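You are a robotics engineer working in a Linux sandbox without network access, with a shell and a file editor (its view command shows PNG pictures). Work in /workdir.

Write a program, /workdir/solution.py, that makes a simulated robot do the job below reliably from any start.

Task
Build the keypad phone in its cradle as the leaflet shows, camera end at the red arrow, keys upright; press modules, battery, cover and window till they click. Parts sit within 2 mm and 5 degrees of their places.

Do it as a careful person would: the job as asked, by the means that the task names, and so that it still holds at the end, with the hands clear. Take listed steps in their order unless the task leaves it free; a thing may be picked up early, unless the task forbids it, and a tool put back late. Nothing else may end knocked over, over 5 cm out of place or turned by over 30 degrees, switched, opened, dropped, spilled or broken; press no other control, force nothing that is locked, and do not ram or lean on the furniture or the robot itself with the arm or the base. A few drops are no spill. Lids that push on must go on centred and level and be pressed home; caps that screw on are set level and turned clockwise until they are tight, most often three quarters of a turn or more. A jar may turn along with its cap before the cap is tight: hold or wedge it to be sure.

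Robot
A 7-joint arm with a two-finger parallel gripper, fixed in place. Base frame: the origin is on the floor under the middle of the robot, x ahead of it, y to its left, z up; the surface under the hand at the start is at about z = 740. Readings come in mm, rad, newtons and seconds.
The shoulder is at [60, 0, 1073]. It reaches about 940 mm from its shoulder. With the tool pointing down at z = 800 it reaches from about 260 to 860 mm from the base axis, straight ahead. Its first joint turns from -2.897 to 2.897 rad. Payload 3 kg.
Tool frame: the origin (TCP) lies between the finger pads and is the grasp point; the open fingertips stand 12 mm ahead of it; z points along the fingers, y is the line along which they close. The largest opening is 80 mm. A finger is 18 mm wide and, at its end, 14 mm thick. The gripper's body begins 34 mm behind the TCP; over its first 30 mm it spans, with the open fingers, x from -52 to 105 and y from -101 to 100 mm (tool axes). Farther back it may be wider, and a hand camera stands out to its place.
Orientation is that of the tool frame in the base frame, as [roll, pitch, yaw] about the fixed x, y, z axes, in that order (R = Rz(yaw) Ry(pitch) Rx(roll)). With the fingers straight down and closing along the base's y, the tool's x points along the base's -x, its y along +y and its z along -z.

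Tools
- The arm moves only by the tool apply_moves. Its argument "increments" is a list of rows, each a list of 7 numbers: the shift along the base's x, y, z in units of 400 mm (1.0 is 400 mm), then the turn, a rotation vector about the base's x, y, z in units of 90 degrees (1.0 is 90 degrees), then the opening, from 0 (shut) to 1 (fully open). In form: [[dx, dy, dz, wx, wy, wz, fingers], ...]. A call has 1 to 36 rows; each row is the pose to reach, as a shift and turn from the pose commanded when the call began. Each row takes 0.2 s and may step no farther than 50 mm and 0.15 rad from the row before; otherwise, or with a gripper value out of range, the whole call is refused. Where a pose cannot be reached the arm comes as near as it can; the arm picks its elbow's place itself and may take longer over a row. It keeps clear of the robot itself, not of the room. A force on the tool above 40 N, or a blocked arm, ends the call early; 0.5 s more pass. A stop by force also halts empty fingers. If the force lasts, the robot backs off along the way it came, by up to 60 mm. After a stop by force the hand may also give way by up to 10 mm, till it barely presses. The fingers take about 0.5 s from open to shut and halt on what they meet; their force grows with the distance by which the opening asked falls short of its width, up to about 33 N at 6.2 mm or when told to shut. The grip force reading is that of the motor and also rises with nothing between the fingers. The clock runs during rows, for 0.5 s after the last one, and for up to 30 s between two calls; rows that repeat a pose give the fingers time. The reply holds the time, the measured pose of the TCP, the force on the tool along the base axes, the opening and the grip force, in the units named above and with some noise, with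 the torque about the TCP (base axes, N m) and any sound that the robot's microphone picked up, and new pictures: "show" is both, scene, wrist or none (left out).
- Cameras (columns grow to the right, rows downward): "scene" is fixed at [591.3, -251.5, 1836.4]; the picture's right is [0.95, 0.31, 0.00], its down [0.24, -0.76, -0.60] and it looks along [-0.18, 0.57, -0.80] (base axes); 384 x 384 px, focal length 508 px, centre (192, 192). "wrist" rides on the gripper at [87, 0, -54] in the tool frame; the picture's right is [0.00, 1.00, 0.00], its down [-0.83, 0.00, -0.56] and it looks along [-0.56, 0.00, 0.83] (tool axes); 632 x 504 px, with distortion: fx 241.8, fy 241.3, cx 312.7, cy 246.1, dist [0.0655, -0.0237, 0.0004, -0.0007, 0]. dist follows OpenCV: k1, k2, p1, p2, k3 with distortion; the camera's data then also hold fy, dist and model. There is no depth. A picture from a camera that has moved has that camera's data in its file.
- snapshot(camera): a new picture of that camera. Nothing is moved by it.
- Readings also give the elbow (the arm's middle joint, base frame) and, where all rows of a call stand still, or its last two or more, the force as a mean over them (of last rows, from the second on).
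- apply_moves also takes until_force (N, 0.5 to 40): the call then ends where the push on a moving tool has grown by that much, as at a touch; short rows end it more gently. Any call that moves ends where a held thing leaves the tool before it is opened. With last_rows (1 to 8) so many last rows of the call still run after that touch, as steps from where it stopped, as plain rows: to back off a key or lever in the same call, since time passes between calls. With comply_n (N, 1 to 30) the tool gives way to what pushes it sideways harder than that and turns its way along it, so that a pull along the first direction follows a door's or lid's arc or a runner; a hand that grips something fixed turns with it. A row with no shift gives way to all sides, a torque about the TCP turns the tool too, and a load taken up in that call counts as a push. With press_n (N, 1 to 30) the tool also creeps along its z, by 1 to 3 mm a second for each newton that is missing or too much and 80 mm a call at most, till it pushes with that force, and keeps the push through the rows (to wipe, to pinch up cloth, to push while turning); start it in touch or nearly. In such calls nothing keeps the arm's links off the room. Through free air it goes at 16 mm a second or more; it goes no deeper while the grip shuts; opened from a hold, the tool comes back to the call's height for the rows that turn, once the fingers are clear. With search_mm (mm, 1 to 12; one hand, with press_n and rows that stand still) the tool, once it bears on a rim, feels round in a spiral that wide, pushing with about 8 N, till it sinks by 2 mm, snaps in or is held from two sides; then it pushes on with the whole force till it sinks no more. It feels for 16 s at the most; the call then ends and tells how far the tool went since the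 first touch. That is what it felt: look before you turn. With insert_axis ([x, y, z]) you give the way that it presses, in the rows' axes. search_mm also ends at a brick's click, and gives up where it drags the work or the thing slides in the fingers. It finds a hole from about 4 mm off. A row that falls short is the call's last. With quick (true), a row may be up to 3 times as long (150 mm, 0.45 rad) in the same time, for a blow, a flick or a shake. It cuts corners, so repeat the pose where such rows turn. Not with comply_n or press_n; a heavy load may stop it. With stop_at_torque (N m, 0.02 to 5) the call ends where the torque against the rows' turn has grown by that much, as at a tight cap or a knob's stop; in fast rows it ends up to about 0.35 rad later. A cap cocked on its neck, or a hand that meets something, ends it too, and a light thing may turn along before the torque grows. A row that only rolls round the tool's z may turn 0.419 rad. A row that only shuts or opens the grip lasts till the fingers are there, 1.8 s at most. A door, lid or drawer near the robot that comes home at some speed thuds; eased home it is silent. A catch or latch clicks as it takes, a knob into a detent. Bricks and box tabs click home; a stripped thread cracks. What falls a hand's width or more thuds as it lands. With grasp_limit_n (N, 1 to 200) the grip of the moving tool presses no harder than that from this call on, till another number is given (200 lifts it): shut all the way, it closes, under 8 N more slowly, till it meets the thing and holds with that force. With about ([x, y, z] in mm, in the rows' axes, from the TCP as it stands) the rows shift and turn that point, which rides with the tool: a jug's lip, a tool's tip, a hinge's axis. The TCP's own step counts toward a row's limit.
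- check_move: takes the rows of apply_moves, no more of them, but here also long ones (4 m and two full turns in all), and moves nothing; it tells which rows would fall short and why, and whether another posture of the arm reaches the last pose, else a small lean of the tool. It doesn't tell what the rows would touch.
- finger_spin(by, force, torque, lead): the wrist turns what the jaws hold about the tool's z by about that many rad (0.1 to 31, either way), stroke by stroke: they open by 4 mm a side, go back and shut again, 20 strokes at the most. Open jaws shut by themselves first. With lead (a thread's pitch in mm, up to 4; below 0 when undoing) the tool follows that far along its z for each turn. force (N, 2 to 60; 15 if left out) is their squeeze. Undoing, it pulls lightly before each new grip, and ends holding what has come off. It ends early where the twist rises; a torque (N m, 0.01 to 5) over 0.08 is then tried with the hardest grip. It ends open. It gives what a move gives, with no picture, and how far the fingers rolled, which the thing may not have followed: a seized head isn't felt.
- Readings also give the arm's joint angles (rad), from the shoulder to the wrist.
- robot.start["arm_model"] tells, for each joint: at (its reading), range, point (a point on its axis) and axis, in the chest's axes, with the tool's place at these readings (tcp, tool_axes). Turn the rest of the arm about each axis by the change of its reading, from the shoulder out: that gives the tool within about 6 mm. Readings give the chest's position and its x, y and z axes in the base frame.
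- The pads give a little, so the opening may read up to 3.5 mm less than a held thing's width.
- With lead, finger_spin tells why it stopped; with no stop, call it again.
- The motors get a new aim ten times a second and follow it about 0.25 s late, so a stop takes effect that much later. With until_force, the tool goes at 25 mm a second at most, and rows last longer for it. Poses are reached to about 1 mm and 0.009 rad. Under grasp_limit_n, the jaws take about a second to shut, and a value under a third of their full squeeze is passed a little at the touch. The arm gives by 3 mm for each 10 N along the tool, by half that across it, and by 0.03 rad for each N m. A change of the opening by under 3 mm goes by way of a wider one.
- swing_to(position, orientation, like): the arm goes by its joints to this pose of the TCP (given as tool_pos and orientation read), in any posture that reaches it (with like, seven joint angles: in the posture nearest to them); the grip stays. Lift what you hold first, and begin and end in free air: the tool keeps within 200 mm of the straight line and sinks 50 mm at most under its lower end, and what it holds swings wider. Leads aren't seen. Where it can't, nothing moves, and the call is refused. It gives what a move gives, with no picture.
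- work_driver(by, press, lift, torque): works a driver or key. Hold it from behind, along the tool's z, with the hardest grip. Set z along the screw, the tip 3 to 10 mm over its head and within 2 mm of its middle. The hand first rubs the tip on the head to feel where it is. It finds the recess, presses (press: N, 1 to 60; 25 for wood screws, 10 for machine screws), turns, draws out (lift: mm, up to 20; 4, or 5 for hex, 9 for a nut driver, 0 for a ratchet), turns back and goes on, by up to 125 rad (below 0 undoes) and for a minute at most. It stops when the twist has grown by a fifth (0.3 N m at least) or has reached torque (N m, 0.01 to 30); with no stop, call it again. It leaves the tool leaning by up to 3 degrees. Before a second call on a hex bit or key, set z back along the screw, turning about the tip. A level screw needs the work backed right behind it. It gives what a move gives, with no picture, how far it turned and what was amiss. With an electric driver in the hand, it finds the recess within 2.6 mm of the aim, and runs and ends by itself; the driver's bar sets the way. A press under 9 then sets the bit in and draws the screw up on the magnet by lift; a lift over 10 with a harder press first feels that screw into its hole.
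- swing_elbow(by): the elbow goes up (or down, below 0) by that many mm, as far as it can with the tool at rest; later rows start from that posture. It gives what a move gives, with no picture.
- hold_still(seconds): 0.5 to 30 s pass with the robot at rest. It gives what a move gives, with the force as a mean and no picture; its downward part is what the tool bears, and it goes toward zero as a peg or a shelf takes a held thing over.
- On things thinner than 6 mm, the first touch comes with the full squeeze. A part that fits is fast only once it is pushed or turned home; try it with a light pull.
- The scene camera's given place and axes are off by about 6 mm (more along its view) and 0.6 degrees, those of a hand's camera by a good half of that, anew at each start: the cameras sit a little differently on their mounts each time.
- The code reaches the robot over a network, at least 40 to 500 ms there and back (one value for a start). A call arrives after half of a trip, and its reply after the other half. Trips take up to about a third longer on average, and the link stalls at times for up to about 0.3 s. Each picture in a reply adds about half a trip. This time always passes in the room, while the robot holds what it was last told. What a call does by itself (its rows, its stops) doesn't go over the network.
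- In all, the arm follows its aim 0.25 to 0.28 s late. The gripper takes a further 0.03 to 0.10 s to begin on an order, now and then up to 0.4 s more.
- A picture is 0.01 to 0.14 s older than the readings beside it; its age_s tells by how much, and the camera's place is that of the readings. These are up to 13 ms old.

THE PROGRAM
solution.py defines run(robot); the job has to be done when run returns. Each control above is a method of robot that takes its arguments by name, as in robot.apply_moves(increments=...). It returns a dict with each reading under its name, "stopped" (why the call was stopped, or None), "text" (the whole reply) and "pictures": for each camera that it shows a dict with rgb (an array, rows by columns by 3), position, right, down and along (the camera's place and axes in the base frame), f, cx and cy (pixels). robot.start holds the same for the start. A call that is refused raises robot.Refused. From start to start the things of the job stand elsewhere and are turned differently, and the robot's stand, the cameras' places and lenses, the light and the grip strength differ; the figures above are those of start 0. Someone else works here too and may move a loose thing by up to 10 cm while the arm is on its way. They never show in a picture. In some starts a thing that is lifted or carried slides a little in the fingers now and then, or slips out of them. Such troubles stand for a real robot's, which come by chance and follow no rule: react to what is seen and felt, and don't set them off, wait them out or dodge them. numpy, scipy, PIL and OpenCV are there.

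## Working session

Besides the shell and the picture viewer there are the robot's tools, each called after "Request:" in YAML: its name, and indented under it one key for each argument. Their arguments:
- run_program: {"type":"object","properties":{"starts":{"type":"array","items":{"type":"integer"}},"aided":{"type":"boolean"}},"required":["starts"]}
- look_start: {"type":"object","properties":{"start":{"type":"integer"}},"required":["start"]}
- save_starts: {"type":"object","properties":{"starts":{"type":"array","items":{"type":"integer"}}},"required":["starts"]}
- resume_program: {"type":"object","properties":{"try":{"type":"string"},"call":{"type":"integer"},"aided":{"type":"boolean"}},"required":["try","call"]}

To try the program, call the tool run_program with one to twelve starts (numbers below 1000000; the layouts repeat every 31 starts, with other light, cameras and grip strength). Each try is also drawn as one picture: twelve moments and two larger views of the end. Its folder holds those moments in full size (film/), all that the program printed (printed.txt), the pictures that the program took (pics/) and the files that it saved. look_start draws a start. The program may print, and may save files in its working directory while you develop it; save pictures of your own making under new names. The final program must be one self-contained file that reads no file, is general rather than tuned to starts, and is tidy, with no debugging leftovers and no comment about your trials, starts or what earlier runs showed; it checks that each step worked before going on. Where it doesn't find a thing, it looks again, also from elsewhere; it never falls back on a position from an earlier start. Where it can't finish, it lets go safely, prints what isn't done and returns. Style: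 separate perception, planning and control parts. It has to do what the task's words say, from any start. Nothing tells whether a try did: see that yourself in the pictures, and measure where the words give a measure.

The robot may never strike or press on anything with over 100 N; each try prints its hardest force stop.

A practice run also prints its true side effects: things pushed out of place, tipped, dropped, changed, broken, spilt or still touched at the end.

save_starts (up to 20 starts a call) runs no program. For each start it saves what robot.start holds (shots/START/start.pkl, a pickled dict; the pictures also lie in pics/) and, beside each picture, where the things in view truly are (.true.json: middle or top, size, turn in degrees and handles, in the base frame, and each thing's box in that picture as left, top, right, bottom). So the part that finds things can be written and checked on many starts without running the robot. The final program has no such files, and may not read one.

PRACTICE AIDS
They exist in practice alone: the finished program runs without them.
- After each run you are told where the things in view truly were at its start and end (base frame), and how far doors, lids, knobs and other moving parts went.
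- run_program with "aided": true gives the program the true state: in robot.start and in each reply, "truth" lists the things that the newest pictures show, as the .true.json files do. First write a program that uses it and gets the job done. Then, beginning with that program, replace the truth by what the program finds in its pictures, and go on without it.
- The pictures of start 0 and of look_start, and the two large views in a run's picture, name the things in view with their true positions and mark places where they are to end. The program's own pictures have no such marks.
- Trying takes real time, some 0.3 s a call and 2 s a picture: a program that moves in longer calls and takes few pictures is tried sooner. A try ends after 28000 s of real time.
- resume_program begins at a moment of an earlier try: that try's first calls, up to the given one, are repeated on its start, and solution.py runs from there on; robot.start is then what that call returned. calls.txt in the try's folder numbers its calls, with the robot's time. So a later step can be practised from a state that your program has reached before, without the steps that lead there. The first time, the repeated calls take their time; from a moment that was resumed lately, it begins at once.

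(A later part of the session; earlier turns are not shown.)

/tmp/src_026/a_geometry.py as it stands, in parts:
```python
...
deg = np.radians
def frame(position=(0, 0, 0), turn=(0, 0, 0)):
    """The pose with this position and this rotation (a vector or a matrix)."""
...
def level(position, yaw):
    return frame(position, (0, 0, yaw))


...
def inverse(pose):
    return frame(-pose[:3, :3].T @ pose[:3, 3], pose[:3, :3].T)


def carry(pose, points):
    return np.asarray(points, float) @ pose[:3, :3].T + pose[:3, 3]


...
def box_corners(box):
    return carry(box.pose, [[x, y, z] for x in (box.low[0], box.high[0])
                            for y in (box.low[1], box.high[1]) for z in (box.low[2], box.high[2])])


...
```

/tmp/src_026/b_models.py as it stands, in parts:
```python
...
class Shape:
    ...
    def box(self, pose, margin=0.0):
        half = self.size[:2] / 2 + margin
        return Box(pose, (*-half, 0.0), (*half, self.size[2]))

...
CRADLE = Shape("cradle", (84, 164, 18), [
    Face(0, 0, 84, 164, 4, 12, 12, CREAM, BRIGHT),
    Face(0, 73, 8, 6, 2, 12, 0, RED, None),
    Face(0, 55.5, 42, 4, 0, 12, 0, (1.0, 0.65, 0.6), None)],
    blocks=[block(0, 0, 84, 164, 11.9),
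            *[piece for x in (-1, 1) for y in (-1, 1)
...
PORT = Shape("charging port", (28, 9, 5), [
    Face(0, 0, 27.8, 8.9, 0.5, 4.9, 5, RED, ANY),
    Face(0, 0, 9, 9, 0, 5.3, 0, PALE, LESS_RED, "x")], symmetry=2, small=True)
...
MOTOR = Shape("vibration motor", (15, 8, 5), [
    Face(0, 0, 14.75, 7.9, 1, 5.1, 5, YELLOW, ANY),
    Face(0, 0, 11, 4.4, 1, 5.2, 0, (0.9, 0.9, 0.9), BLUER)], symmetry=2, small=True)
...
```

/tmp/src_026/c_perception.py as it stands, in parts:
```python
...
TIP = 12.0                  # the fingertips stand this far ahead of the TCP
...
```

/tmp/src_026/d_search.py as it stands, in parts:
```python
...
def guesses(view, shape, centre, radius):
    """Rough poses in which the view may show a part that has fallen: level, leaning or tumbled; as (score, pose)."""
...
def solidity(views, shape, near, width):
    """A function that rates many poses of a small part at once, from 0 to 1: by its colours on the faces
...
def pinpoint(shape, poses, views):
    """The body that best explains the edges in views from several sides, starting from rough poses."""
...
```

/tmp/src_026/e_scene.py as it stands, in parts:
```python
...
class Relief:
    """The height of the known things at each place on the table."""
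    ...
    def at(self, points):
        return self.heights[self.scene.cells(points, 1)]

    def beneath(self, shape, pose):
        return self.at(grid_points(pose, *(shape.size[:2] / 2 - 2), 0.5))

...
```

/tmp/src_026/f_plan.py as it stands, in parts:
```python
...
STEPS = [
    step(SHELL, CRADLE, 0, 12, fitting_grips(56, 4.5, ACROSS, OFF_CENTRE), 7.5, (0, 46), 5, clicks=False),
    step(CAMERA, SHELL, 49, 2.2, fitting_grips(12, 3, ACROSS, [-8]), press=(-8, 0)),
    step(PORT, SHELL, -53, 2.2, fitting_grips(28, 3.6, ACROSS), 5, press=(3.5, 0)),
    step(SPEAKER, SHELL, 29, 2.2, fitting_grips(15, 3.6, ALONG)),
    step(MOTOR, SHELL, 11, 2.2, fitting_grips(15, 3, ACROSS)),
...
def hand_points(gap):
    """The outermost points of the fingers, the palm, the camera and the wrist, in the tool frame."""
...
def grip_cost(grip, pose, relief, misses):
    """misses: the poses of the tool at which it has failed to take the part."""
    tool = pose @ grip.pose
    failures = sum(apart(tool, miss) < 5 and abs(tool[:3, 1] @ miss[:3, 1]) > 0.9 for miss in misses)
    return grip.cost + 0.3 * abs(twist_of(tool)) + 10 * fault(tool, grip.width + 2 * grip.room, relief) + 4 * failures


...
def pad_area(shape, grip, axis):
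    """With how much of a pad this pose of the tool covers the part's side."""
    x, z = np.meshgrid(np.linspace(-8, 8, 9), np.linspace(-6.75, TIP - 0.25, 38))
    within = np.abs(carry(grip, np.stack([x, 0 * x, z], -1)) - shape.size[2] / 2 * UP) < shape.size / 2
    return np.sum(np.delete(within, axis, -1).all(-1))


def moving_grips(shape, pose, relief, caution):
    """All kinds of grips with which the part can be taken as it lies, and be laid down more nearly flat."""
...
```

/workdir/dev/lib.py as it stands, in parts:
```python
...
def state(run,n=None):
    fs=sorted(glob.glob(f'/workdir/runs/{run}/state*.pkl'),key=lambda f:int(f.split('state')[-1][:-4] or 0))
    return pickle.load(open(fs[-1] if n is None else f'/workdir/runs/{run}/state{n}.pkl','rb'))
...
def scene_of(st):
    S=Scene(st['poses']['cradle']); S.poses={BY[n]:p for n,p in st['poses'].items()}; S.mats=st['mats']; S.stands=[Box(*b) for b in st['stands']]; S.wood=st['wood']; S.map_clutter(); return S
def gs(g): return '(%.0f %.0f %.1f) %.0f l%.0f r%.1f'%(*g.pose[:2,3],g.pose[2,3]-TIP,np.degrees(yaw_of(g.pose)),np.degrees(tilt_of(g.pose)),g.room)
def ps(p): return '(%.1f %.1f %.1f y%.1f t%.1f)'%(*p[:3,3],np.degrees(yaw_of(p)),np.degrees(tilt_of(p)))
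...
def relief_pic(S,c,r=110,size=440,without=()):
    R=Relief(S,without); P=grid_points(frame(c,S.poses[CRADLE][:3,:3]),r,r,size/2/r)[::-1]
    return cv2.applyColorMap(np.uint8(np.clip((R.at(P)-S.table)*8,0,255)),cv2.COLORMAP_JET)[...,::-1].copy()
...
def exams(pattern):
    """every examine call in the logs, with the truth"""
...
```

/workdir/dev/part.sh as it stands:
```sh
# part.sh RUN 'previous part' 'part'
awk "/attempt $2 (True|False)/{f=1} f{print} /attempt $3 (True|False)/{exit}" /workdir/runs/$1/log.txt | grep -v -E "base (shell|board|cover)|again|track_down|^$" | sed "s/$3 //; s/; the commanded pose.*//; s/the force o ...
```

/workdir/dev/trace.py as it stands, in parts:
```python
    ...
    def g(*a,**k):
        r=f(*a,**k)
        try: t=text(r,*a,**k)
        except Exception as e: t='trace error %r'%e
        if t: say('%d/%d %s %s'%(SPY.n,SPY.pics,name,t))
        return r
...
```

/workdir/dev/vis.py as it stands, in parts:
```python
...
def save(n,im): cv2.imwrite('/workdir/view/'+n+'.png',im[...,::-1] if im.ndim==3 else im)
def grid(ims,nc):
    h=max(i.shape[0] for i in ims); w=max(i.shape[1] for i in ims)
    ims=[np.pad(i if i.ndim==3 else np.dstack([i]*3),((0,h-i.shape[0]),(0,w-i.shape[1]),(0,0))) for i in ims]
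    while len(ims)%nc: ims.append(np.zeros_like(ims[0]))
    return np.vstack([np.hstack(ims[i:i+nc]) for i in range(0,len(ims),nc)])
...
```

View /workdir/view/a.png

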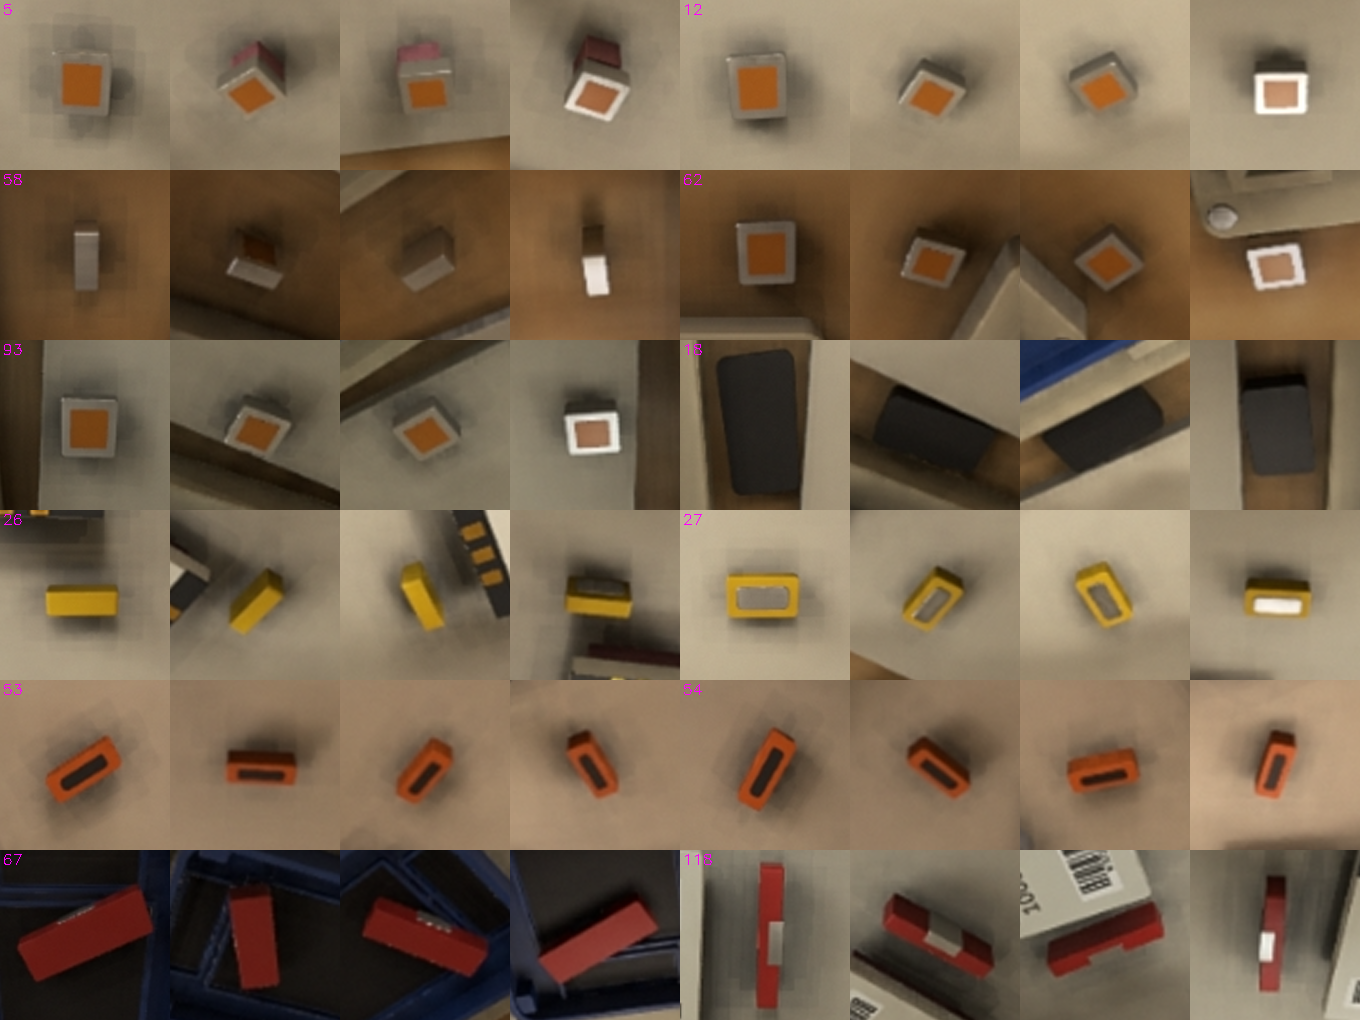

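```bash
cd /workdir/dev; export OMP_NUM_THREADS=1 OPENBLAS_NUM_THREADS=1; cat > u3.py <<'EOF'
# cache: views, starting guesses, edge-based result for every small-part exam
from lib import *
import time
E=[e for e in exams(sys.argv[1]) if e['shape'].small]
part=int(sys.argv[2]); out={}
for i,e in enumerate(E):
    if i%2!=part: continue
    sh=e['shape']; V=e['views'](); S=scene_of(state(e['run'],e['sn'])); S.poses.pop(sh,None); R=Relief(S)
    p=level(e['start'][:3],deg(e['start'][3]))
    centre=np.r_[p[:2,3],max(np.median(R.beneath(sh,p)),S.table+8)]
    closer=[pose for _,pose in sorted(guesses(V[0],sh,centre,18),key=lambda g:-g[0])]
    t=time.time(); b=pinpoint(sh,[p]+closer,V); t=time.time()-t
    s=solidity(V,sh,p[:3,3],.7)(b.pose[None])[0]
    out[e['run'],e['n']]=dict(p=p,closer=closer,up=b.pose,match=b.match)
    print(i,'TRUE t%3.0f'%e['T'][3] if e['true'] else '         ',sh.name[-7:],len(V),'m%.2f s%.2f'%(b.match,s),ps(b.pose),'| r%.2f t%.0f'%(e['rating'],e['got'][4]),'%.1fs'%t,flush=True)
pickle.dump(out,open('/tmp/u3_%s_%d.pkl'%(sys.argv[3],part),'wb'))
EOF
(python u3.py '02[67]_*' 0 a > /tmp/o0 & python u3.py '02[67]_*' 1 a > /tmp/o1; wait); sort -n /tmp/o0 /tmp/o1 > /tmp/o; grep TRUE /tmp/o; echo; grep -v TRUE /tmp/o | awk '{print}' | sort -k4 -t' ' | grep -E "m0\.[5-9]|m1"
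```

```text
0 TRUE t  0 n motor 4 m0.96 s0.51 (275.3 635.9 745.0 y135.3 t1.0) | r0.55 t6 0.7s
5 TRUE t  0 camera 4 m0.81 s0.53 (165.0 589.1 754.5 y41.9 t1.1) | r0.51 t107 0.7s
9 TRUE t  0 camera 4 m0.74 s0.51 (165.0 589.2 754.3 y42.0 t1.2) | r0.56 t95 0.7s
12 TRUE t  0 camera 4 m0.82 s0.52 (331.9 544.0 745.4 y48.5 t0.3) | r0.00 t94 0.7s
16 TRUE t  0 ng port 4 m0.90 s0.55 (171.7 499.8 754.5 y140.1 t0.8) | r0.60 t2 0.9s
18 TRUE t180 speaker 4 m0.42 s0.28 (367.7 487.2 747.3 y40.6 t12.5) | r0.70 t151 1.3s
20 TRUE t180 speaker 4 m0.42 s0.28 (368.1 487.4 747.1 y41.5 t11.5) | r0.70 t158 1.4s
21 TRUE t  0 speaker 4 m0.93 s0.77 (345.5 535.9 745.5 y42.7 t0.4) | r0.81 t0 1.3s
22 TRUE t  0 speaker 4 m0.93 s0.78 (345.9 535.4 745.4 y43.6 t0.6) | r0.82 t1 1.2s
23 TRUE t  0 speaker 4 m0.93 s0.78 (346.0 535.2 745.4 y44.4 t0.1) | r0.82 t0 1.2s
24 TRUE t  0 speaker 4 m0.92 s0.80 (353.4 543.2 745.6 y45.1 t0.8) | r0.84 t1 1.3s
25 TRUE t  0 speaker 4 m0.95 s0.80 (353.9 542.6 745.5 y45.8 t0.3) | r0.83 t0 1.3s
26 TRUE t 90 n motor 4 m0.39 s0.25 (262.8 501.0 748.1 y134.7 t1.3) | r0.71 t78 0.8s
27 TRUE t  0 n motor 4 m0.96 s0.46 (298.3 496.3 745.4 y135.3 t0.7) | r0.50 t4 0.7s
39 TRUE t  0 ng port 4 m0.90 s0.61 (471.1 562.4 761.4 y134.7 t2.5) | r0.63 t5 1.0s
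40 TRUE t 90 speaker 4 m0.43 s0.36 (425.5 642.9 749.3 y44.8 t9.5) | r0.87 t89 1.3s
41 TRUE t  0 speaker 4 m0.98 s0.81 (426.1 628.6 745.1 y45.7 t0.4) | r0.83 t0 1.3s
42 TRUE t 90 n motor 4 m0.36 s0.16 (339.5 606.8 748.1 y49.3 t14.6) | r0.61 t90 0.8s
43 TRUE t 90 n motor 4 m0.42 s0.18 (322.7 616.9 749.2 y45.8 t29.0) | r0.63 t90 0.8s
44 TRUE t 90 n motor 4 m0.40 s0.26 (333.7 616.0 748.6 y46.2 t4.2) | r0.66 t89 0.8s
46 TRUE t 90 n motor 4 m0.43 s0.19 (338.7 612.6 751.2 y46.2 t28.3) | r0.66 t89 0.8s
48 TRUE t 90 n motor 4 m0.53 s0.28 (416.0 615.0 747.5 y-44.2 t7.0) | r0.70 t77 0.8s
49 TRUE t  0 n motor 4 m0.92 s0.41 (419.7 611.4 745.2 y45.5 t1.4) | r0.46 t2 0.7s
52 TRUE t 90 arpiece 4 m0.51 s0.12 (664.7 404.9 745.6 y46.1 t15.6) | r0.74 t90 0.7s
53 TRUE t  0 arpiece 4 m0.92 s0.50 (669.1 417.2 745.4 y46.3 t5.2) | r0.58 t130 0.7s
54 TRUE t  0 arpiece 4 m0.93 s0.48 (532.4 476.1 745.5 y15.8 t5.1) | r0.52 t136 0.7s
56 TRUE t  0 arpiece 4 m0.89 s0.48 (541.0 471.3 745.3 y33.9 t5.8) | r0.52 t5 0.7s
58 TRUE t 90 camera 4 m0.29 s0.25 (480.6 566.3 751.7 y109.0 t54.1) | r0.53 t90 0.8s
62 TRUE t  0 camera 4 m0.99 s0.47 (434.4 474.5 740.9 y46.8 t1.2) | r0.54 t7 0.7s
67 TRUE t173 ng port 4 m0.68 s0.49 (492.8 497.7 756.0 y159.2 t3.3) | r0.67 t174 1.0s
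68 TRUE t173 ng port 4 m0.67 s0.52 (492.7 497.2 756.2 y159.2 t11.2) | r0.72 t174 1.0s
69 TRUE t180 ng port 4 m0.61 s0.46 (495.9 497.8 755.0 y147.1 t4.8) | r0.64 t174 1.0s
70 TRUE t180 ng port 4 m0.68 s0.43 (495.0 497.2 754.8 y146.7 t6.4) | r0.00 t156 0.9s
72 TRUE t180 ng port 4 m0.65 s0.47 (494.8 497.1 755.0 y146.6 t1.5) | r0.66 t176 1.0s
74 TRUE t180 ng port 4 m0.64 s0.46 (516.0 517.5 754.9 y146.8 t4.0) | r0.66 t172 0.9s
77 TRUE t180 ng port 4 m0.69 s0.47 (518.3 520.9 754.7 y145.7 t0.2) | r0.67 t174 0.9s
80 TRUE t180 ng port 4 m0.66 s0.47 (518.0 520.8 754.6 y145.6 t3.4) | r0.68 t172 0.9s
83 TRUE t180 ng port 4 m0.70 s0.48 (522.8 517.2 755.0 y133.9 t4.4) | r0.67 t175 0.9s
85 TRUE t180 ng port 4 m0.67 s0.45 (522.7 517.1 754.5 y133.7 t2.3) | r0.64 t177 0.9s
87 TRUE t 90 speaker 4 m0.38 s0.35 (409.5 589.4 749.8 y45.5 t8.7) | r0.90 t90 1.3s
88 TRUE t  0 speaker 4 m0.91 s0.81 (421.1 576.9 745.9 y44.0 t1.4) | r0.86 t1 1.2s
89 TRUE t 90 n motor 4 m0.36 s0.35 (253.4 601.2 748.0 y46.4 t27.7) | r0.69 t88 0.7s
90 TRUE t  0 n motor 4 m0.98 s0.48 (402.4 562.0 745.9 y138.7 t1.3) | r0.53 t5 0.7s
93 TRUE t  0 camera 4 m0.97 s0.58 (488.7 579.4 745.3 y43.2 t1.9) | r0.00 t105 0.8s
101 TRUE t  0 camera 4 m0.96 s0.56 (488.7 579.5 745.3 y43.5 t1.1) | r0.00 t53 0.7s
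107 TRUE t  0 camera 4 m0.98 s0.58 (488.7 579.5 745.3 y43.6 t0.9) | r0.00 t96 0.7s
108 TRUE t  0 camera 4 m0.95 s0.53 (488.7 579.4 745.3 y43.5 t1.0) | r0.00 t56 0.7s
117 TRUE t  0 camera 4 m0.88 s0.57 (488.6 579.6 745.3 y44.0 t0.5) | r0.00 t52 0.7s
118 TRUE t 90 ng port 4 m0.55 s0.32 (332.5 530.5 749.0 y44.0 t31.2) | r0.51 t86 1.0s
119 TRUE t 90 ng port 4 m0.59 s0.34 (332.4 530.3 749.5 y43.0 t34.4) | r0.53 t84 0.9s
120 TRUE t  0 ng port 4 m0.92 s0.55 (409.7 523.2 745.5 y134.6 t3.7) | r0.62 t2 0.9s
121 TRUE t 90 n motor 4 m0.44 s0.11 (285.6 590.9 754.6 y45.6 t78.4) | r0.67 t89 0.8s
122 TRUE t  0 n motor 4 m0.99 s0.47 (433.3 546.5 745.4 y137.0 t0.7) | r0.52 t4 0.7s

34           camera 1 m0.52 s0.48 (534.7 590.9 760.7 y121.4 t34.5) | r0.91 t101 0.3s
36           camera 1 m0.66 s0.40 (526.2 717.7 747.9 y10.2 t40.3) | r0.64 t93 0.3s
125           n motor 4 m0.51 s0.04 (472.8 486.2 754.0 y128.9 t11.9) | r0.00 t14 0.8s
81           ng port 4 m0.50 s0.23 (582.7 573.1 748.6 y1.1 t5.3) | r0.00 t57 0.9s
```

```bash
cd /workdir; sh dev/part.sh 027_start12 'camera' 'charging port' 170 | grep -v "r0.0\|r0.[1-4]"; sh dev/part.sh 027_start11 'loudspeaker' 'vibration motor' 170| grep -v "r0.0\|r0.[1-4]"; sh dev/part.sh 027_start10 'charging port' 'loudspeaker' 170 | head -20
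```

```text
149/73 attempt camera True t=508 cpu=36
150/74 recognise (239.9 570.1 754.6 y-51.9 t0.0) -> (239.6 570.8 754.2 y-52.2 t0.0) m0.98 T[240.0, 571.0] y-52.0 t0 z[754.0, 759.0]
150/74 choose_grip at(0 -0 3.6) yaw-90 lean0 room3.0 True w28 cost0.0 fault0.0
156/76 grasp True (239.6 570.7 754.2 y-52.1 t0.0) gap27.4 m0.81 [-0.03 0.05 0.20 | 1.3 -0.0 0.9] free m0.81 [-0.01 0.42 0.01 | 0.2 2.2 2.4]
0/0 STRESS 13 15
159/76 bring FAILED hold=False tool (485.3 485.5 811.4 y-135.4 t179.8)
161/78 identify none
166/83 examine (492.7 498.4 754.4 y162.0 t0.0) 4v -> (493.3 497.9 761.4 y158.9 t173.8) m0.00 r0.67 T[493.0, 498.0] y-21.0 t173 z[754.0, 761.0]
170/87 examine (485.2 485.9 754.4 y-45.1 t0.0) 4v -> (493.4 497.4 761.3 y158.8 t173.8) m0.00 r0.72 T[493.0, 498.0] y-21.0 t173 z[754.0, 761.0]
170/87 choose_grip at(-9 0 -21.6) yaw-0 lean174 room3.0 False w9 cost25.4 fault0.0
175/88 reach_down True [-0.31 0.14 -0.64 | -2.8 -1.9 1.7] f2.6
179/89 grasp False (493.4 497.4 761.3 y158.8 t173.8) gap2.1
184/94 examine (495.2 498.4 754.4 y144.0 t0.0) 4v -> (495.7 497.8 760.1 y145.8 t173.7) m0.00 r0.64 T[496.0, 499.0] y-33.0 t180 z[754.0, 759.0]
184/94 choose_grip at(4 0 -22.9) yaw0 lean177 room1.5 False w9 cost29.7 fault0.0
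192/96 grasp False (495.7 497.8 760.1 y145.8 t173.7) gap2.1
205/109 examine (485.2 485.9 754.4 y-45.1 t0.0) 4v -> (495.0 496.9 760.6 y146.6 t176.0) m0.00 r0.66 T[495.0, 498.0] y-33.0 t180 z[754.0, 759.0]
0/0 NOTFOUND T[495.0, 498.0] y-33.0 t180 z[754.0, 759.0]
210/114 choose_grip at(-3 0 -21.8) yaw0 lean178 room1.5 False w9 cost26.8 fault0.0
210/114 choose_drag (495.0 496.9 760.6 y146.6 t176.0) (495.0 497.1 773.1 y45.0 t180.0) [21.21 21.22  0.  ]
   #212 stopped in row 8: changed by as much as was asked
214/114 drag True tool (516.7 518.8 789.3 y44.9 t179.9)
219/119 examine (516.5 518.4 754.4 y144.0 t0.0) 4v -> (516.2 517.8 760.1 y146.4 t171.5) m0.00 r0.66 T[517.0, 518.0] y-33.0 t180 z[754.0, 759.0]
0/0 NOTFOUND T[517.0, 518.0] y-33.0 t180 z[754.0, 759.0]
228/128 choose_grip at(4 0 -22.2) yaw-0 lean178 room1.5 False w9 cost28.8 fault3.9
235/130 grasp False (516.2 517.8 760.1 y146.4 t171.5) gap3.9
237/132 identify none
242/137 examine (517.7 520.9 754.4 y144.0 t0.0) 4v -> (518.1 520.7 759.9 y145.3 t174.2) m0.00 r0.67 T[519.0, 522.0] y-34.0 t180 z[754.0, 758.0]
0/0 NOTFOUND T[519.0, 522.0] y-34.0 t180 z[754.0, 758.0]
251/146 choose_grip at(8 0 -22.8) yaw-0 lean178 room1.5 False w9 cost40.1 fault0.0
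260/148 grasp False (518.1 520.7 759.9 y145.3 t174.2) gap3.9
265/153 examine (519.0 520.9 754.4 y144.0 t0.0) 4v -> (518.1 520.6 759.9 y145.6 t172.5) m0.00 r0.68 T[519.0, 522.0] y-34.0 t180 z[754.0, 758.0]
0/0 NOTFOUND T[519.0, 522.0] y-34.0 t180 z[754.0, 758.0]
274/162 choose_grip at(0 -0 -22.2) yaw-0 lean178 room1.5 False w9 cost31.0 fault3.9
274/162 choose_drag (518.1 520.6 759.9 y145.6 t172.5) (518.2 520.9 772.4 y135.0 t180.0) [28.98  7.77  0.  ]
   #276 stopped in row 7: changed by as much as was asked
278/162 drag True tool (547.3 528.5 788.7 y134.9 t180.0)
283/167 examine (522.7 517.1 754.4 y126.0 t0.0) 4v -> (522.6 517.1 760.3 y134.2 t174.9) m0.00 r0.67 T[523.0, 518.0] y-46.0 t180 z[754.0, 759.0]
291/175 examine (509.0 520.9 754.4 y36.0 t0.0) 4v -> (522.5 517.1 759.9 y134.6 t176.9) m0.00 r0.64 T[523.0, 518.0] y-46.0 t180 z[754.0, 759.0]
0/0 NOTFOUND T[523.0, 518.0] y-46.0 t180 z[754.0, 759.0]
296/180 choose_grip at(4 0 -22.5) yaw-180 lean179 room1.5 False w9 cost36.4 fault0.0
304/182 grasp False (522.6 517.1 760.3 y134.2 t174.9) gap1.9
0/0 attempt False t=1227
219/66 attempt loudspeaker True t=506 cpu=32
220/67 recognise (217.4 667.9 753.1 y-45.9 t0.0) -> (217.7 668.4 754.3 y-45.0 t0.0) m1.00 T[217.0, 668.0] y-45.0 t0 z[754.0, 759.0]
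0/0 STRESS tumble vibration motor
225/69 grasp True (217.6 668.4 754.3 y-45.2 t0.0) gap13.9 m0.76 [-0.11 0.20 0.08 | -2.5 -0.0 -0.3] free m0.76 [0.05 -0.57 -0.02 | -6.5 -2.7 6.4]
225/69 choose_spot (315.6 618.3 807.5 y-45.0 t110.0)
239/69 bear_down  f0.2/2 z-0.47 side -0.0 0.1
244/71 identify none
245/72 recognise (324.7 606.3 798.8 y44.8 t90.3) -> None T[323.0, 607.0] y45.0 t90 z[745.0, 753.0]
250/77 examine (323.4 607.5 749.3 y45.0 t0.0) 4v -> (325.6 606.1 749.5 y45.3 t89.5) m0.00 r0.61 T[323.0, 607.0] y45.0 t90 z[745.0, 753.0]
250/77 choose_grip at(0 -13 -9.4) yaw-90 lean89 room3.0 False w15 cost11.6 fault0.0
258/79 grasp False (325.6 606.1 749.5 y45.3 t89.5) gap1.9
263/84 examine (328.1 612.3 749.3 y45.0 t0.0) 4v -> (329.6 610.8 749.8 y46.3 t90.0) m0.00 r0.63 T[327.0, 612.0] y45.0 t90 z[745.0, 753.0]
263/84 choose_grip at(0 -13 -9.5) yaw90 lean90 room1.5 False w15 cost15.9 fault0.0
270/86 grasp False (329.6 610.8 749.8 y46.3 t90.0) gap4.2
275/91 examine (332.1 617.0 749.3 y45.0 t0.0) 4v -> (334.3 616.3 749.6 y45.8 t88.9) m0.00 r0.66 T[332.0, 617.0] y46.0 t90 z[745.0, 753.0]
0/0 NOTFOUND T[332.0, 617.0] y46.0 t90 z[745.0, 753.0]
280/96 choose_grip at(0 -13 -9.2) yaw-90 lean89 room3.0 False w15 cost16.5 fault0.0
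280/96 choose_drag (334.3 616.3 749.6 y45.8 t88.9) (332.5 618.0 766.1 y-45.1 t180.0) [10.62 10.59  0.  ]
   #282 stopped in row 7: changed by as much as was asked
284/96 drag True tool (343.8 627.9 783.8 y-45.0 t179.7)
289/101 examine (333.7 618.1 749.3 y45.0 t0.0) 4v -> (335.3 617.6 749.5 y45.7 t89.1) m0.00 r0.66 T[333.0, 619.0] y46.0 t90 z[745.0, 753.0]
0/0 NOTFOUND T[333.0, 619.0] y46.0 t90 z[745.0, 753.0]
294/106 choose_grip at(0 -13 -9.3) yaw-90 lean89 room1.5 False w15 cost22.8 fault0.0
301/108 grasp True (335.3 617.6 749.5 y45.7 t89.1) gap14.2 m0.00 [-0.00 -0.17 0.01 | 3.8 -0.0 -0.0] free m0.00 [0.00 0.00 0.00 | -0.0 0.0 0.0]
301/108 choose_spot (408.5 607.2 762.0 y-135.0 t160.0)
312/108 bear_down  f2.0/2 z+2.55 side 0.0 -0.3
317/110 identify none
318/111 recognise (410.2 609.0 747.6 y-44.7 t69.0) -> None T[412.0, 611.0] y-45.0 t90 z[745.0, 753.0]
323/116 examine (411.4 610.2 749.3 y135.0 t0.0) 4v -> (410.9 609.5 748.6 y135.4 t77.2) m0.00 r0.70 T[412.0, 611.0] y-45.0 t90 z[745.0, 753.0]
323/116 choose_grip at(0 10 -1.9) yaw-90 lean57 room3.0 False w15 cost5.7 fault0.0
328/118 grasp True (410.1 608.7 748.2 y135.4 t77.2) gap14.3 m0.68 [-0.26 -0.37 0.29 | -1.1 0.0 1.0] free m0.68 [-0.03 -0.03 -0.01 | -5.4 0.1 9.1]
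328/118 choose_spot (414.1 616.2 760.5 y-45.0 t137.0)
338/118 bear_down  f2.3/2 z+3.26 side -0.1 -0.7
343/119 recognise (420.0 611.1 747.8 y45.0 t13.8) -> None T[419.0, 611.0] y-134.0 t0 z[745.0, 750.0]
0/0 NOTFOUND T[419.0, 611.0] y-134.0 t0 z[745.0, 750.0]
358/133 choose_grip at(0 -0 3.0) yaw-90 lean0 room3.0 True w15 cost0.0 fault0.0
366/135 grasp True (419.7 611.5 745.3 y-134.6 t0.0) gap13.8 m0.76 [-0.06 -0.13 -0.01 | 0.5 0.0 -1.0] free m0.81 [-0.01 -0.19 -0.01 | -12.2 2.0 -10.1]
367/136 slid_pose 0.00 [0.00 0.00 0.00 | -0.0 0.0 -0.0]
   #376 heard: snap
376/136 bear_down SNAP f0.1/3 z+1.17 side 0.8 1.2
380/138 inspect [0.02 0.33 -0.22 | 34.9 -2.8 -0.8] m0.92 lift-0.06 T[531.0, 602.0] y-45.0 t0 z[754.0, 759.0]
380/138 attempt True t=1013 cpu=65
204/102 attempt charging port True t=650 cpu=49
205/103 recognise (214.7 540.5 754.5 y-45.8 t0.0) -> (214.7 540.9 754.2 y-45.6 t0.0) m0.92 T[214.0, 541.0] y-46.0 t0 z[754.0, 759.0]
0/0 STRESS tumble loudspeaker
211/105 grasp True (214.7 540.9 754.2 y-45.7 t0.0) gap24.9 m0.51 [0.07 -0.07 -0.31 | 2.1 -0.0 1.6] free m0.79 [-0.09 1.34 0.07 | 17.2 1.1 -6.3]
211/105 choose_spot (345.7 519.5 807.5 y-45.0 t110.0)
225/105 bear_down  f-0.3/2 z-0.16 side 0.1 0.1
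229/107 identify none
230/108 recognise (355.8 508.3 799.5 y44.7 t89.8) -> None T[358.0, 504.0] y51.0 t180 z[740.0, 745.0]
235/113 examine (268.3 485.8 749.2 y126.0 t0.0) 4v -> (256.8 483.7 752.6 y135.2 t59.3) m0.00 r0.54 T[358.0, 504.0] y51.0 t180 z[740.0, 745.0]
239/117 examine (359.6 504.6 749.2 y54.0 t0.0) 4v -> (357.5 504.3 748.2 y50.4 t151.3) m0.00 r0.70 T[358.0, 504.0] y51.0 t180 z[740.0, 745.0]
239/117 choose_grip at(0 7 -19.5) yaw90 lean132 room3.0 False w26 cost14.7 fault0.0
242/118 reach_down False [-1.03 -1.02 -1.10 | 0.6 -0.4 3.3] f3.0
243/118 grasp False (357.5 504.3 748.2 y50.4 t151.3) gap32.1
248/123 examine (268.7 485.5 749.2 y126.0 t0.0) 4v -> (259.2 484.4 747.0 y107.6 t63.0) m0.00 r0.00 T[358.0, 504.0] y51.0 t180 z[740.0, 745.0]
252/127 examine (360.0 504.3 749.2 y54.0 t0.0) 4v -> (357.6 504.4 748.2 y45.8 t158.2) m0.00 r0.70 T[358.0, 504.0] y51.0 t180 z[740.0, 745.0]
252/127 choose_grip at(0 6 -20.0) yaw90 lean139 room3.0 False w26 cost16.1 fault0.0
259/129 grasp True (357.6 504.4 748.2 y45.8 t158.2) gap24.9 m0.00 [-0.00 -0.32 0.05 | -0.4 0.0 0.0] free m0.00 [0.00 0.00 0.00 | 0.0 -0.0 -0.0]
259/129 choose_spot (345.5 535.7 775.5 y-45.0 t118.0)
272/129 bear_down  f0.1/2 z-0.35 side -0.1 -0.2
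275/130 recognise (351.7 529.4 767.4 y45.4 t76.8) -> None T[345.0, 537.0] y43.0 t0 z[745.0, 750.0]
```

```bash
cd /workdir/dev; export OMP_NUM_THREADS=1 OPENBLAS_NUM_THREADS=1; ls ../runs/027_start12/state1[5-9]* ../runs/027_start11/state2[5-9]*; cat > u4.py <<'EOF'
from lib import *
ims=[]
for run,n,sh in (('027_start12',184,PORT),('027_start11',250,MOTOR)):
    st=state(run,n); S=scene_of(st); R=Relief(S,[sh]); p=S.poses[sh]; step_=[s for s in STEPS if s.shape is sh][0]
    G=sorted([(grip_cost(g,p,R,[]),i,g) for i,g in enumerate(moving_grips(sh,p,R,1))])[:6]
    for c,_,g in G:
        t=p@g.pose; P=carry(t,hand_points(g.width+2*g.room)); cl=P[:,2]-R.at(P)
        print(run,'%.1f'%c,gs(g),g.width,'tipz %.1f'%carry(t,(0,0,TIP))[2],'min cl %.1f at'%cl.min(),hand_points(g.width+2*g.room)[cl.argmin()],R.at(P)[cl.argmin()],pad_area(sh,g.pose,int(np.abs(g.pose[:3,1]).argmax())))
    im=relief_pic(S,p[:3,3],50,400,[sh]); t=p@G[0][2].pose; g=G[0][2]
    for q in carry(inverse(frame(p[:3,3],S.poses[CRADLE][:3,:3])),carry(t,hand_points(g.width+2*g.room))): cv2.circle(im,(int(200+4*q[0]),int(200-4*q[1])),1,(255,255,255),-1)
    for q in carry(inverse(frame(p[:3,3],S.poses[CRADLE][:3,:3])),box_corners(sh.box(p))): cv2.circle(im,(int(200+4*q[0]),int(200-4*q[1])),2,(255,0,255),-1)
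    ims.append(im)
save('a',grid(ims,2))
EOF
python u4.py
```

```text
../runs/027_start11/state250.pkl
../runs/027_start11/state263.pkl
../runs/027_start11/state280.pkl
../runs/027_start11/state294.pkl
../runs/027_start12/state170.pkl
../runs/027_start12/state18.pkl
../runs/027_start12/state184.pkl
027_start12 27.1 (4 0 -22.9) 0 l3 r1.5 9.0 tipz 759.1 min cl 0.5 at [ -9. -20.  12.] 756.6352 20
027_start12 27.1 (4 0 -22.9) 0 l3 r1.5 9.0 tipz 759.1 min cl 0.5 at [ -9. -20.  12.] 756.6352 20
027_start12 27.1 (4 0 -22.9) 0 l3 r1.5 9.0 tipz 759.1 min cl 0.5 at [ -9. -20.  12.] 756.6352 20
027_start12 27.1 (4 0 -22.9) 0 l3 r1.5 9.0 tipz 759.1 min cl 0.5 at [ -9. -20.  12.] 756.6352 20
027_start12 27.2 (4 0 -22.9) -180 l3 r1.5 9.0 tipz 759.1 min cl 0.5 at [-9. 20. 12.] 756.6352 20
027_start12 27.2 (4 0 -22.9) -180 l3 r1.5 9.0 tipz 759.1 min cl 0.5 at [-9. 20. 12.] 756.6352 20
027_start11 12.0 (0 -13 -9.4) -90 l91 r3.0 15.0 tipz 750.8 min cl 0.5 at [-9.  24.5 12. ] 745.2914 17
027_start11 12.0 (0 -13 -9.4) -90 l91 r3.0 15.0 tipz 750.8 min cl 0.5 at [-9.  24.5 12. ] 745.2914 17
027_start11 12.0 (0 -13 -9.4) -90 l91 r3.0 15.0 tipz 750.8 min cl 0.5 at [-9.  24.5 12. ] 745.2914 17
027_start11 12.0 (0 -13 -9.4) -90 l91 r3.0 15.0 tipz 750.8 min cl 0.5 at [-9.  24.5 12. ] 745.2914 17
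027_start11 12.1 (0 -13 -9.3) -90 l91 r3.0 15.0 tipz 750.8 min cl 0.5 at [-9.  24.5 12. ] 745.2914 17
027_start11 12.1 (0 -13 -9.3) -90 l91 r3.0 15.0 tipz 750.8 min cl 0.5 at [-9.  24.5 12. ] 745.2914 17
```

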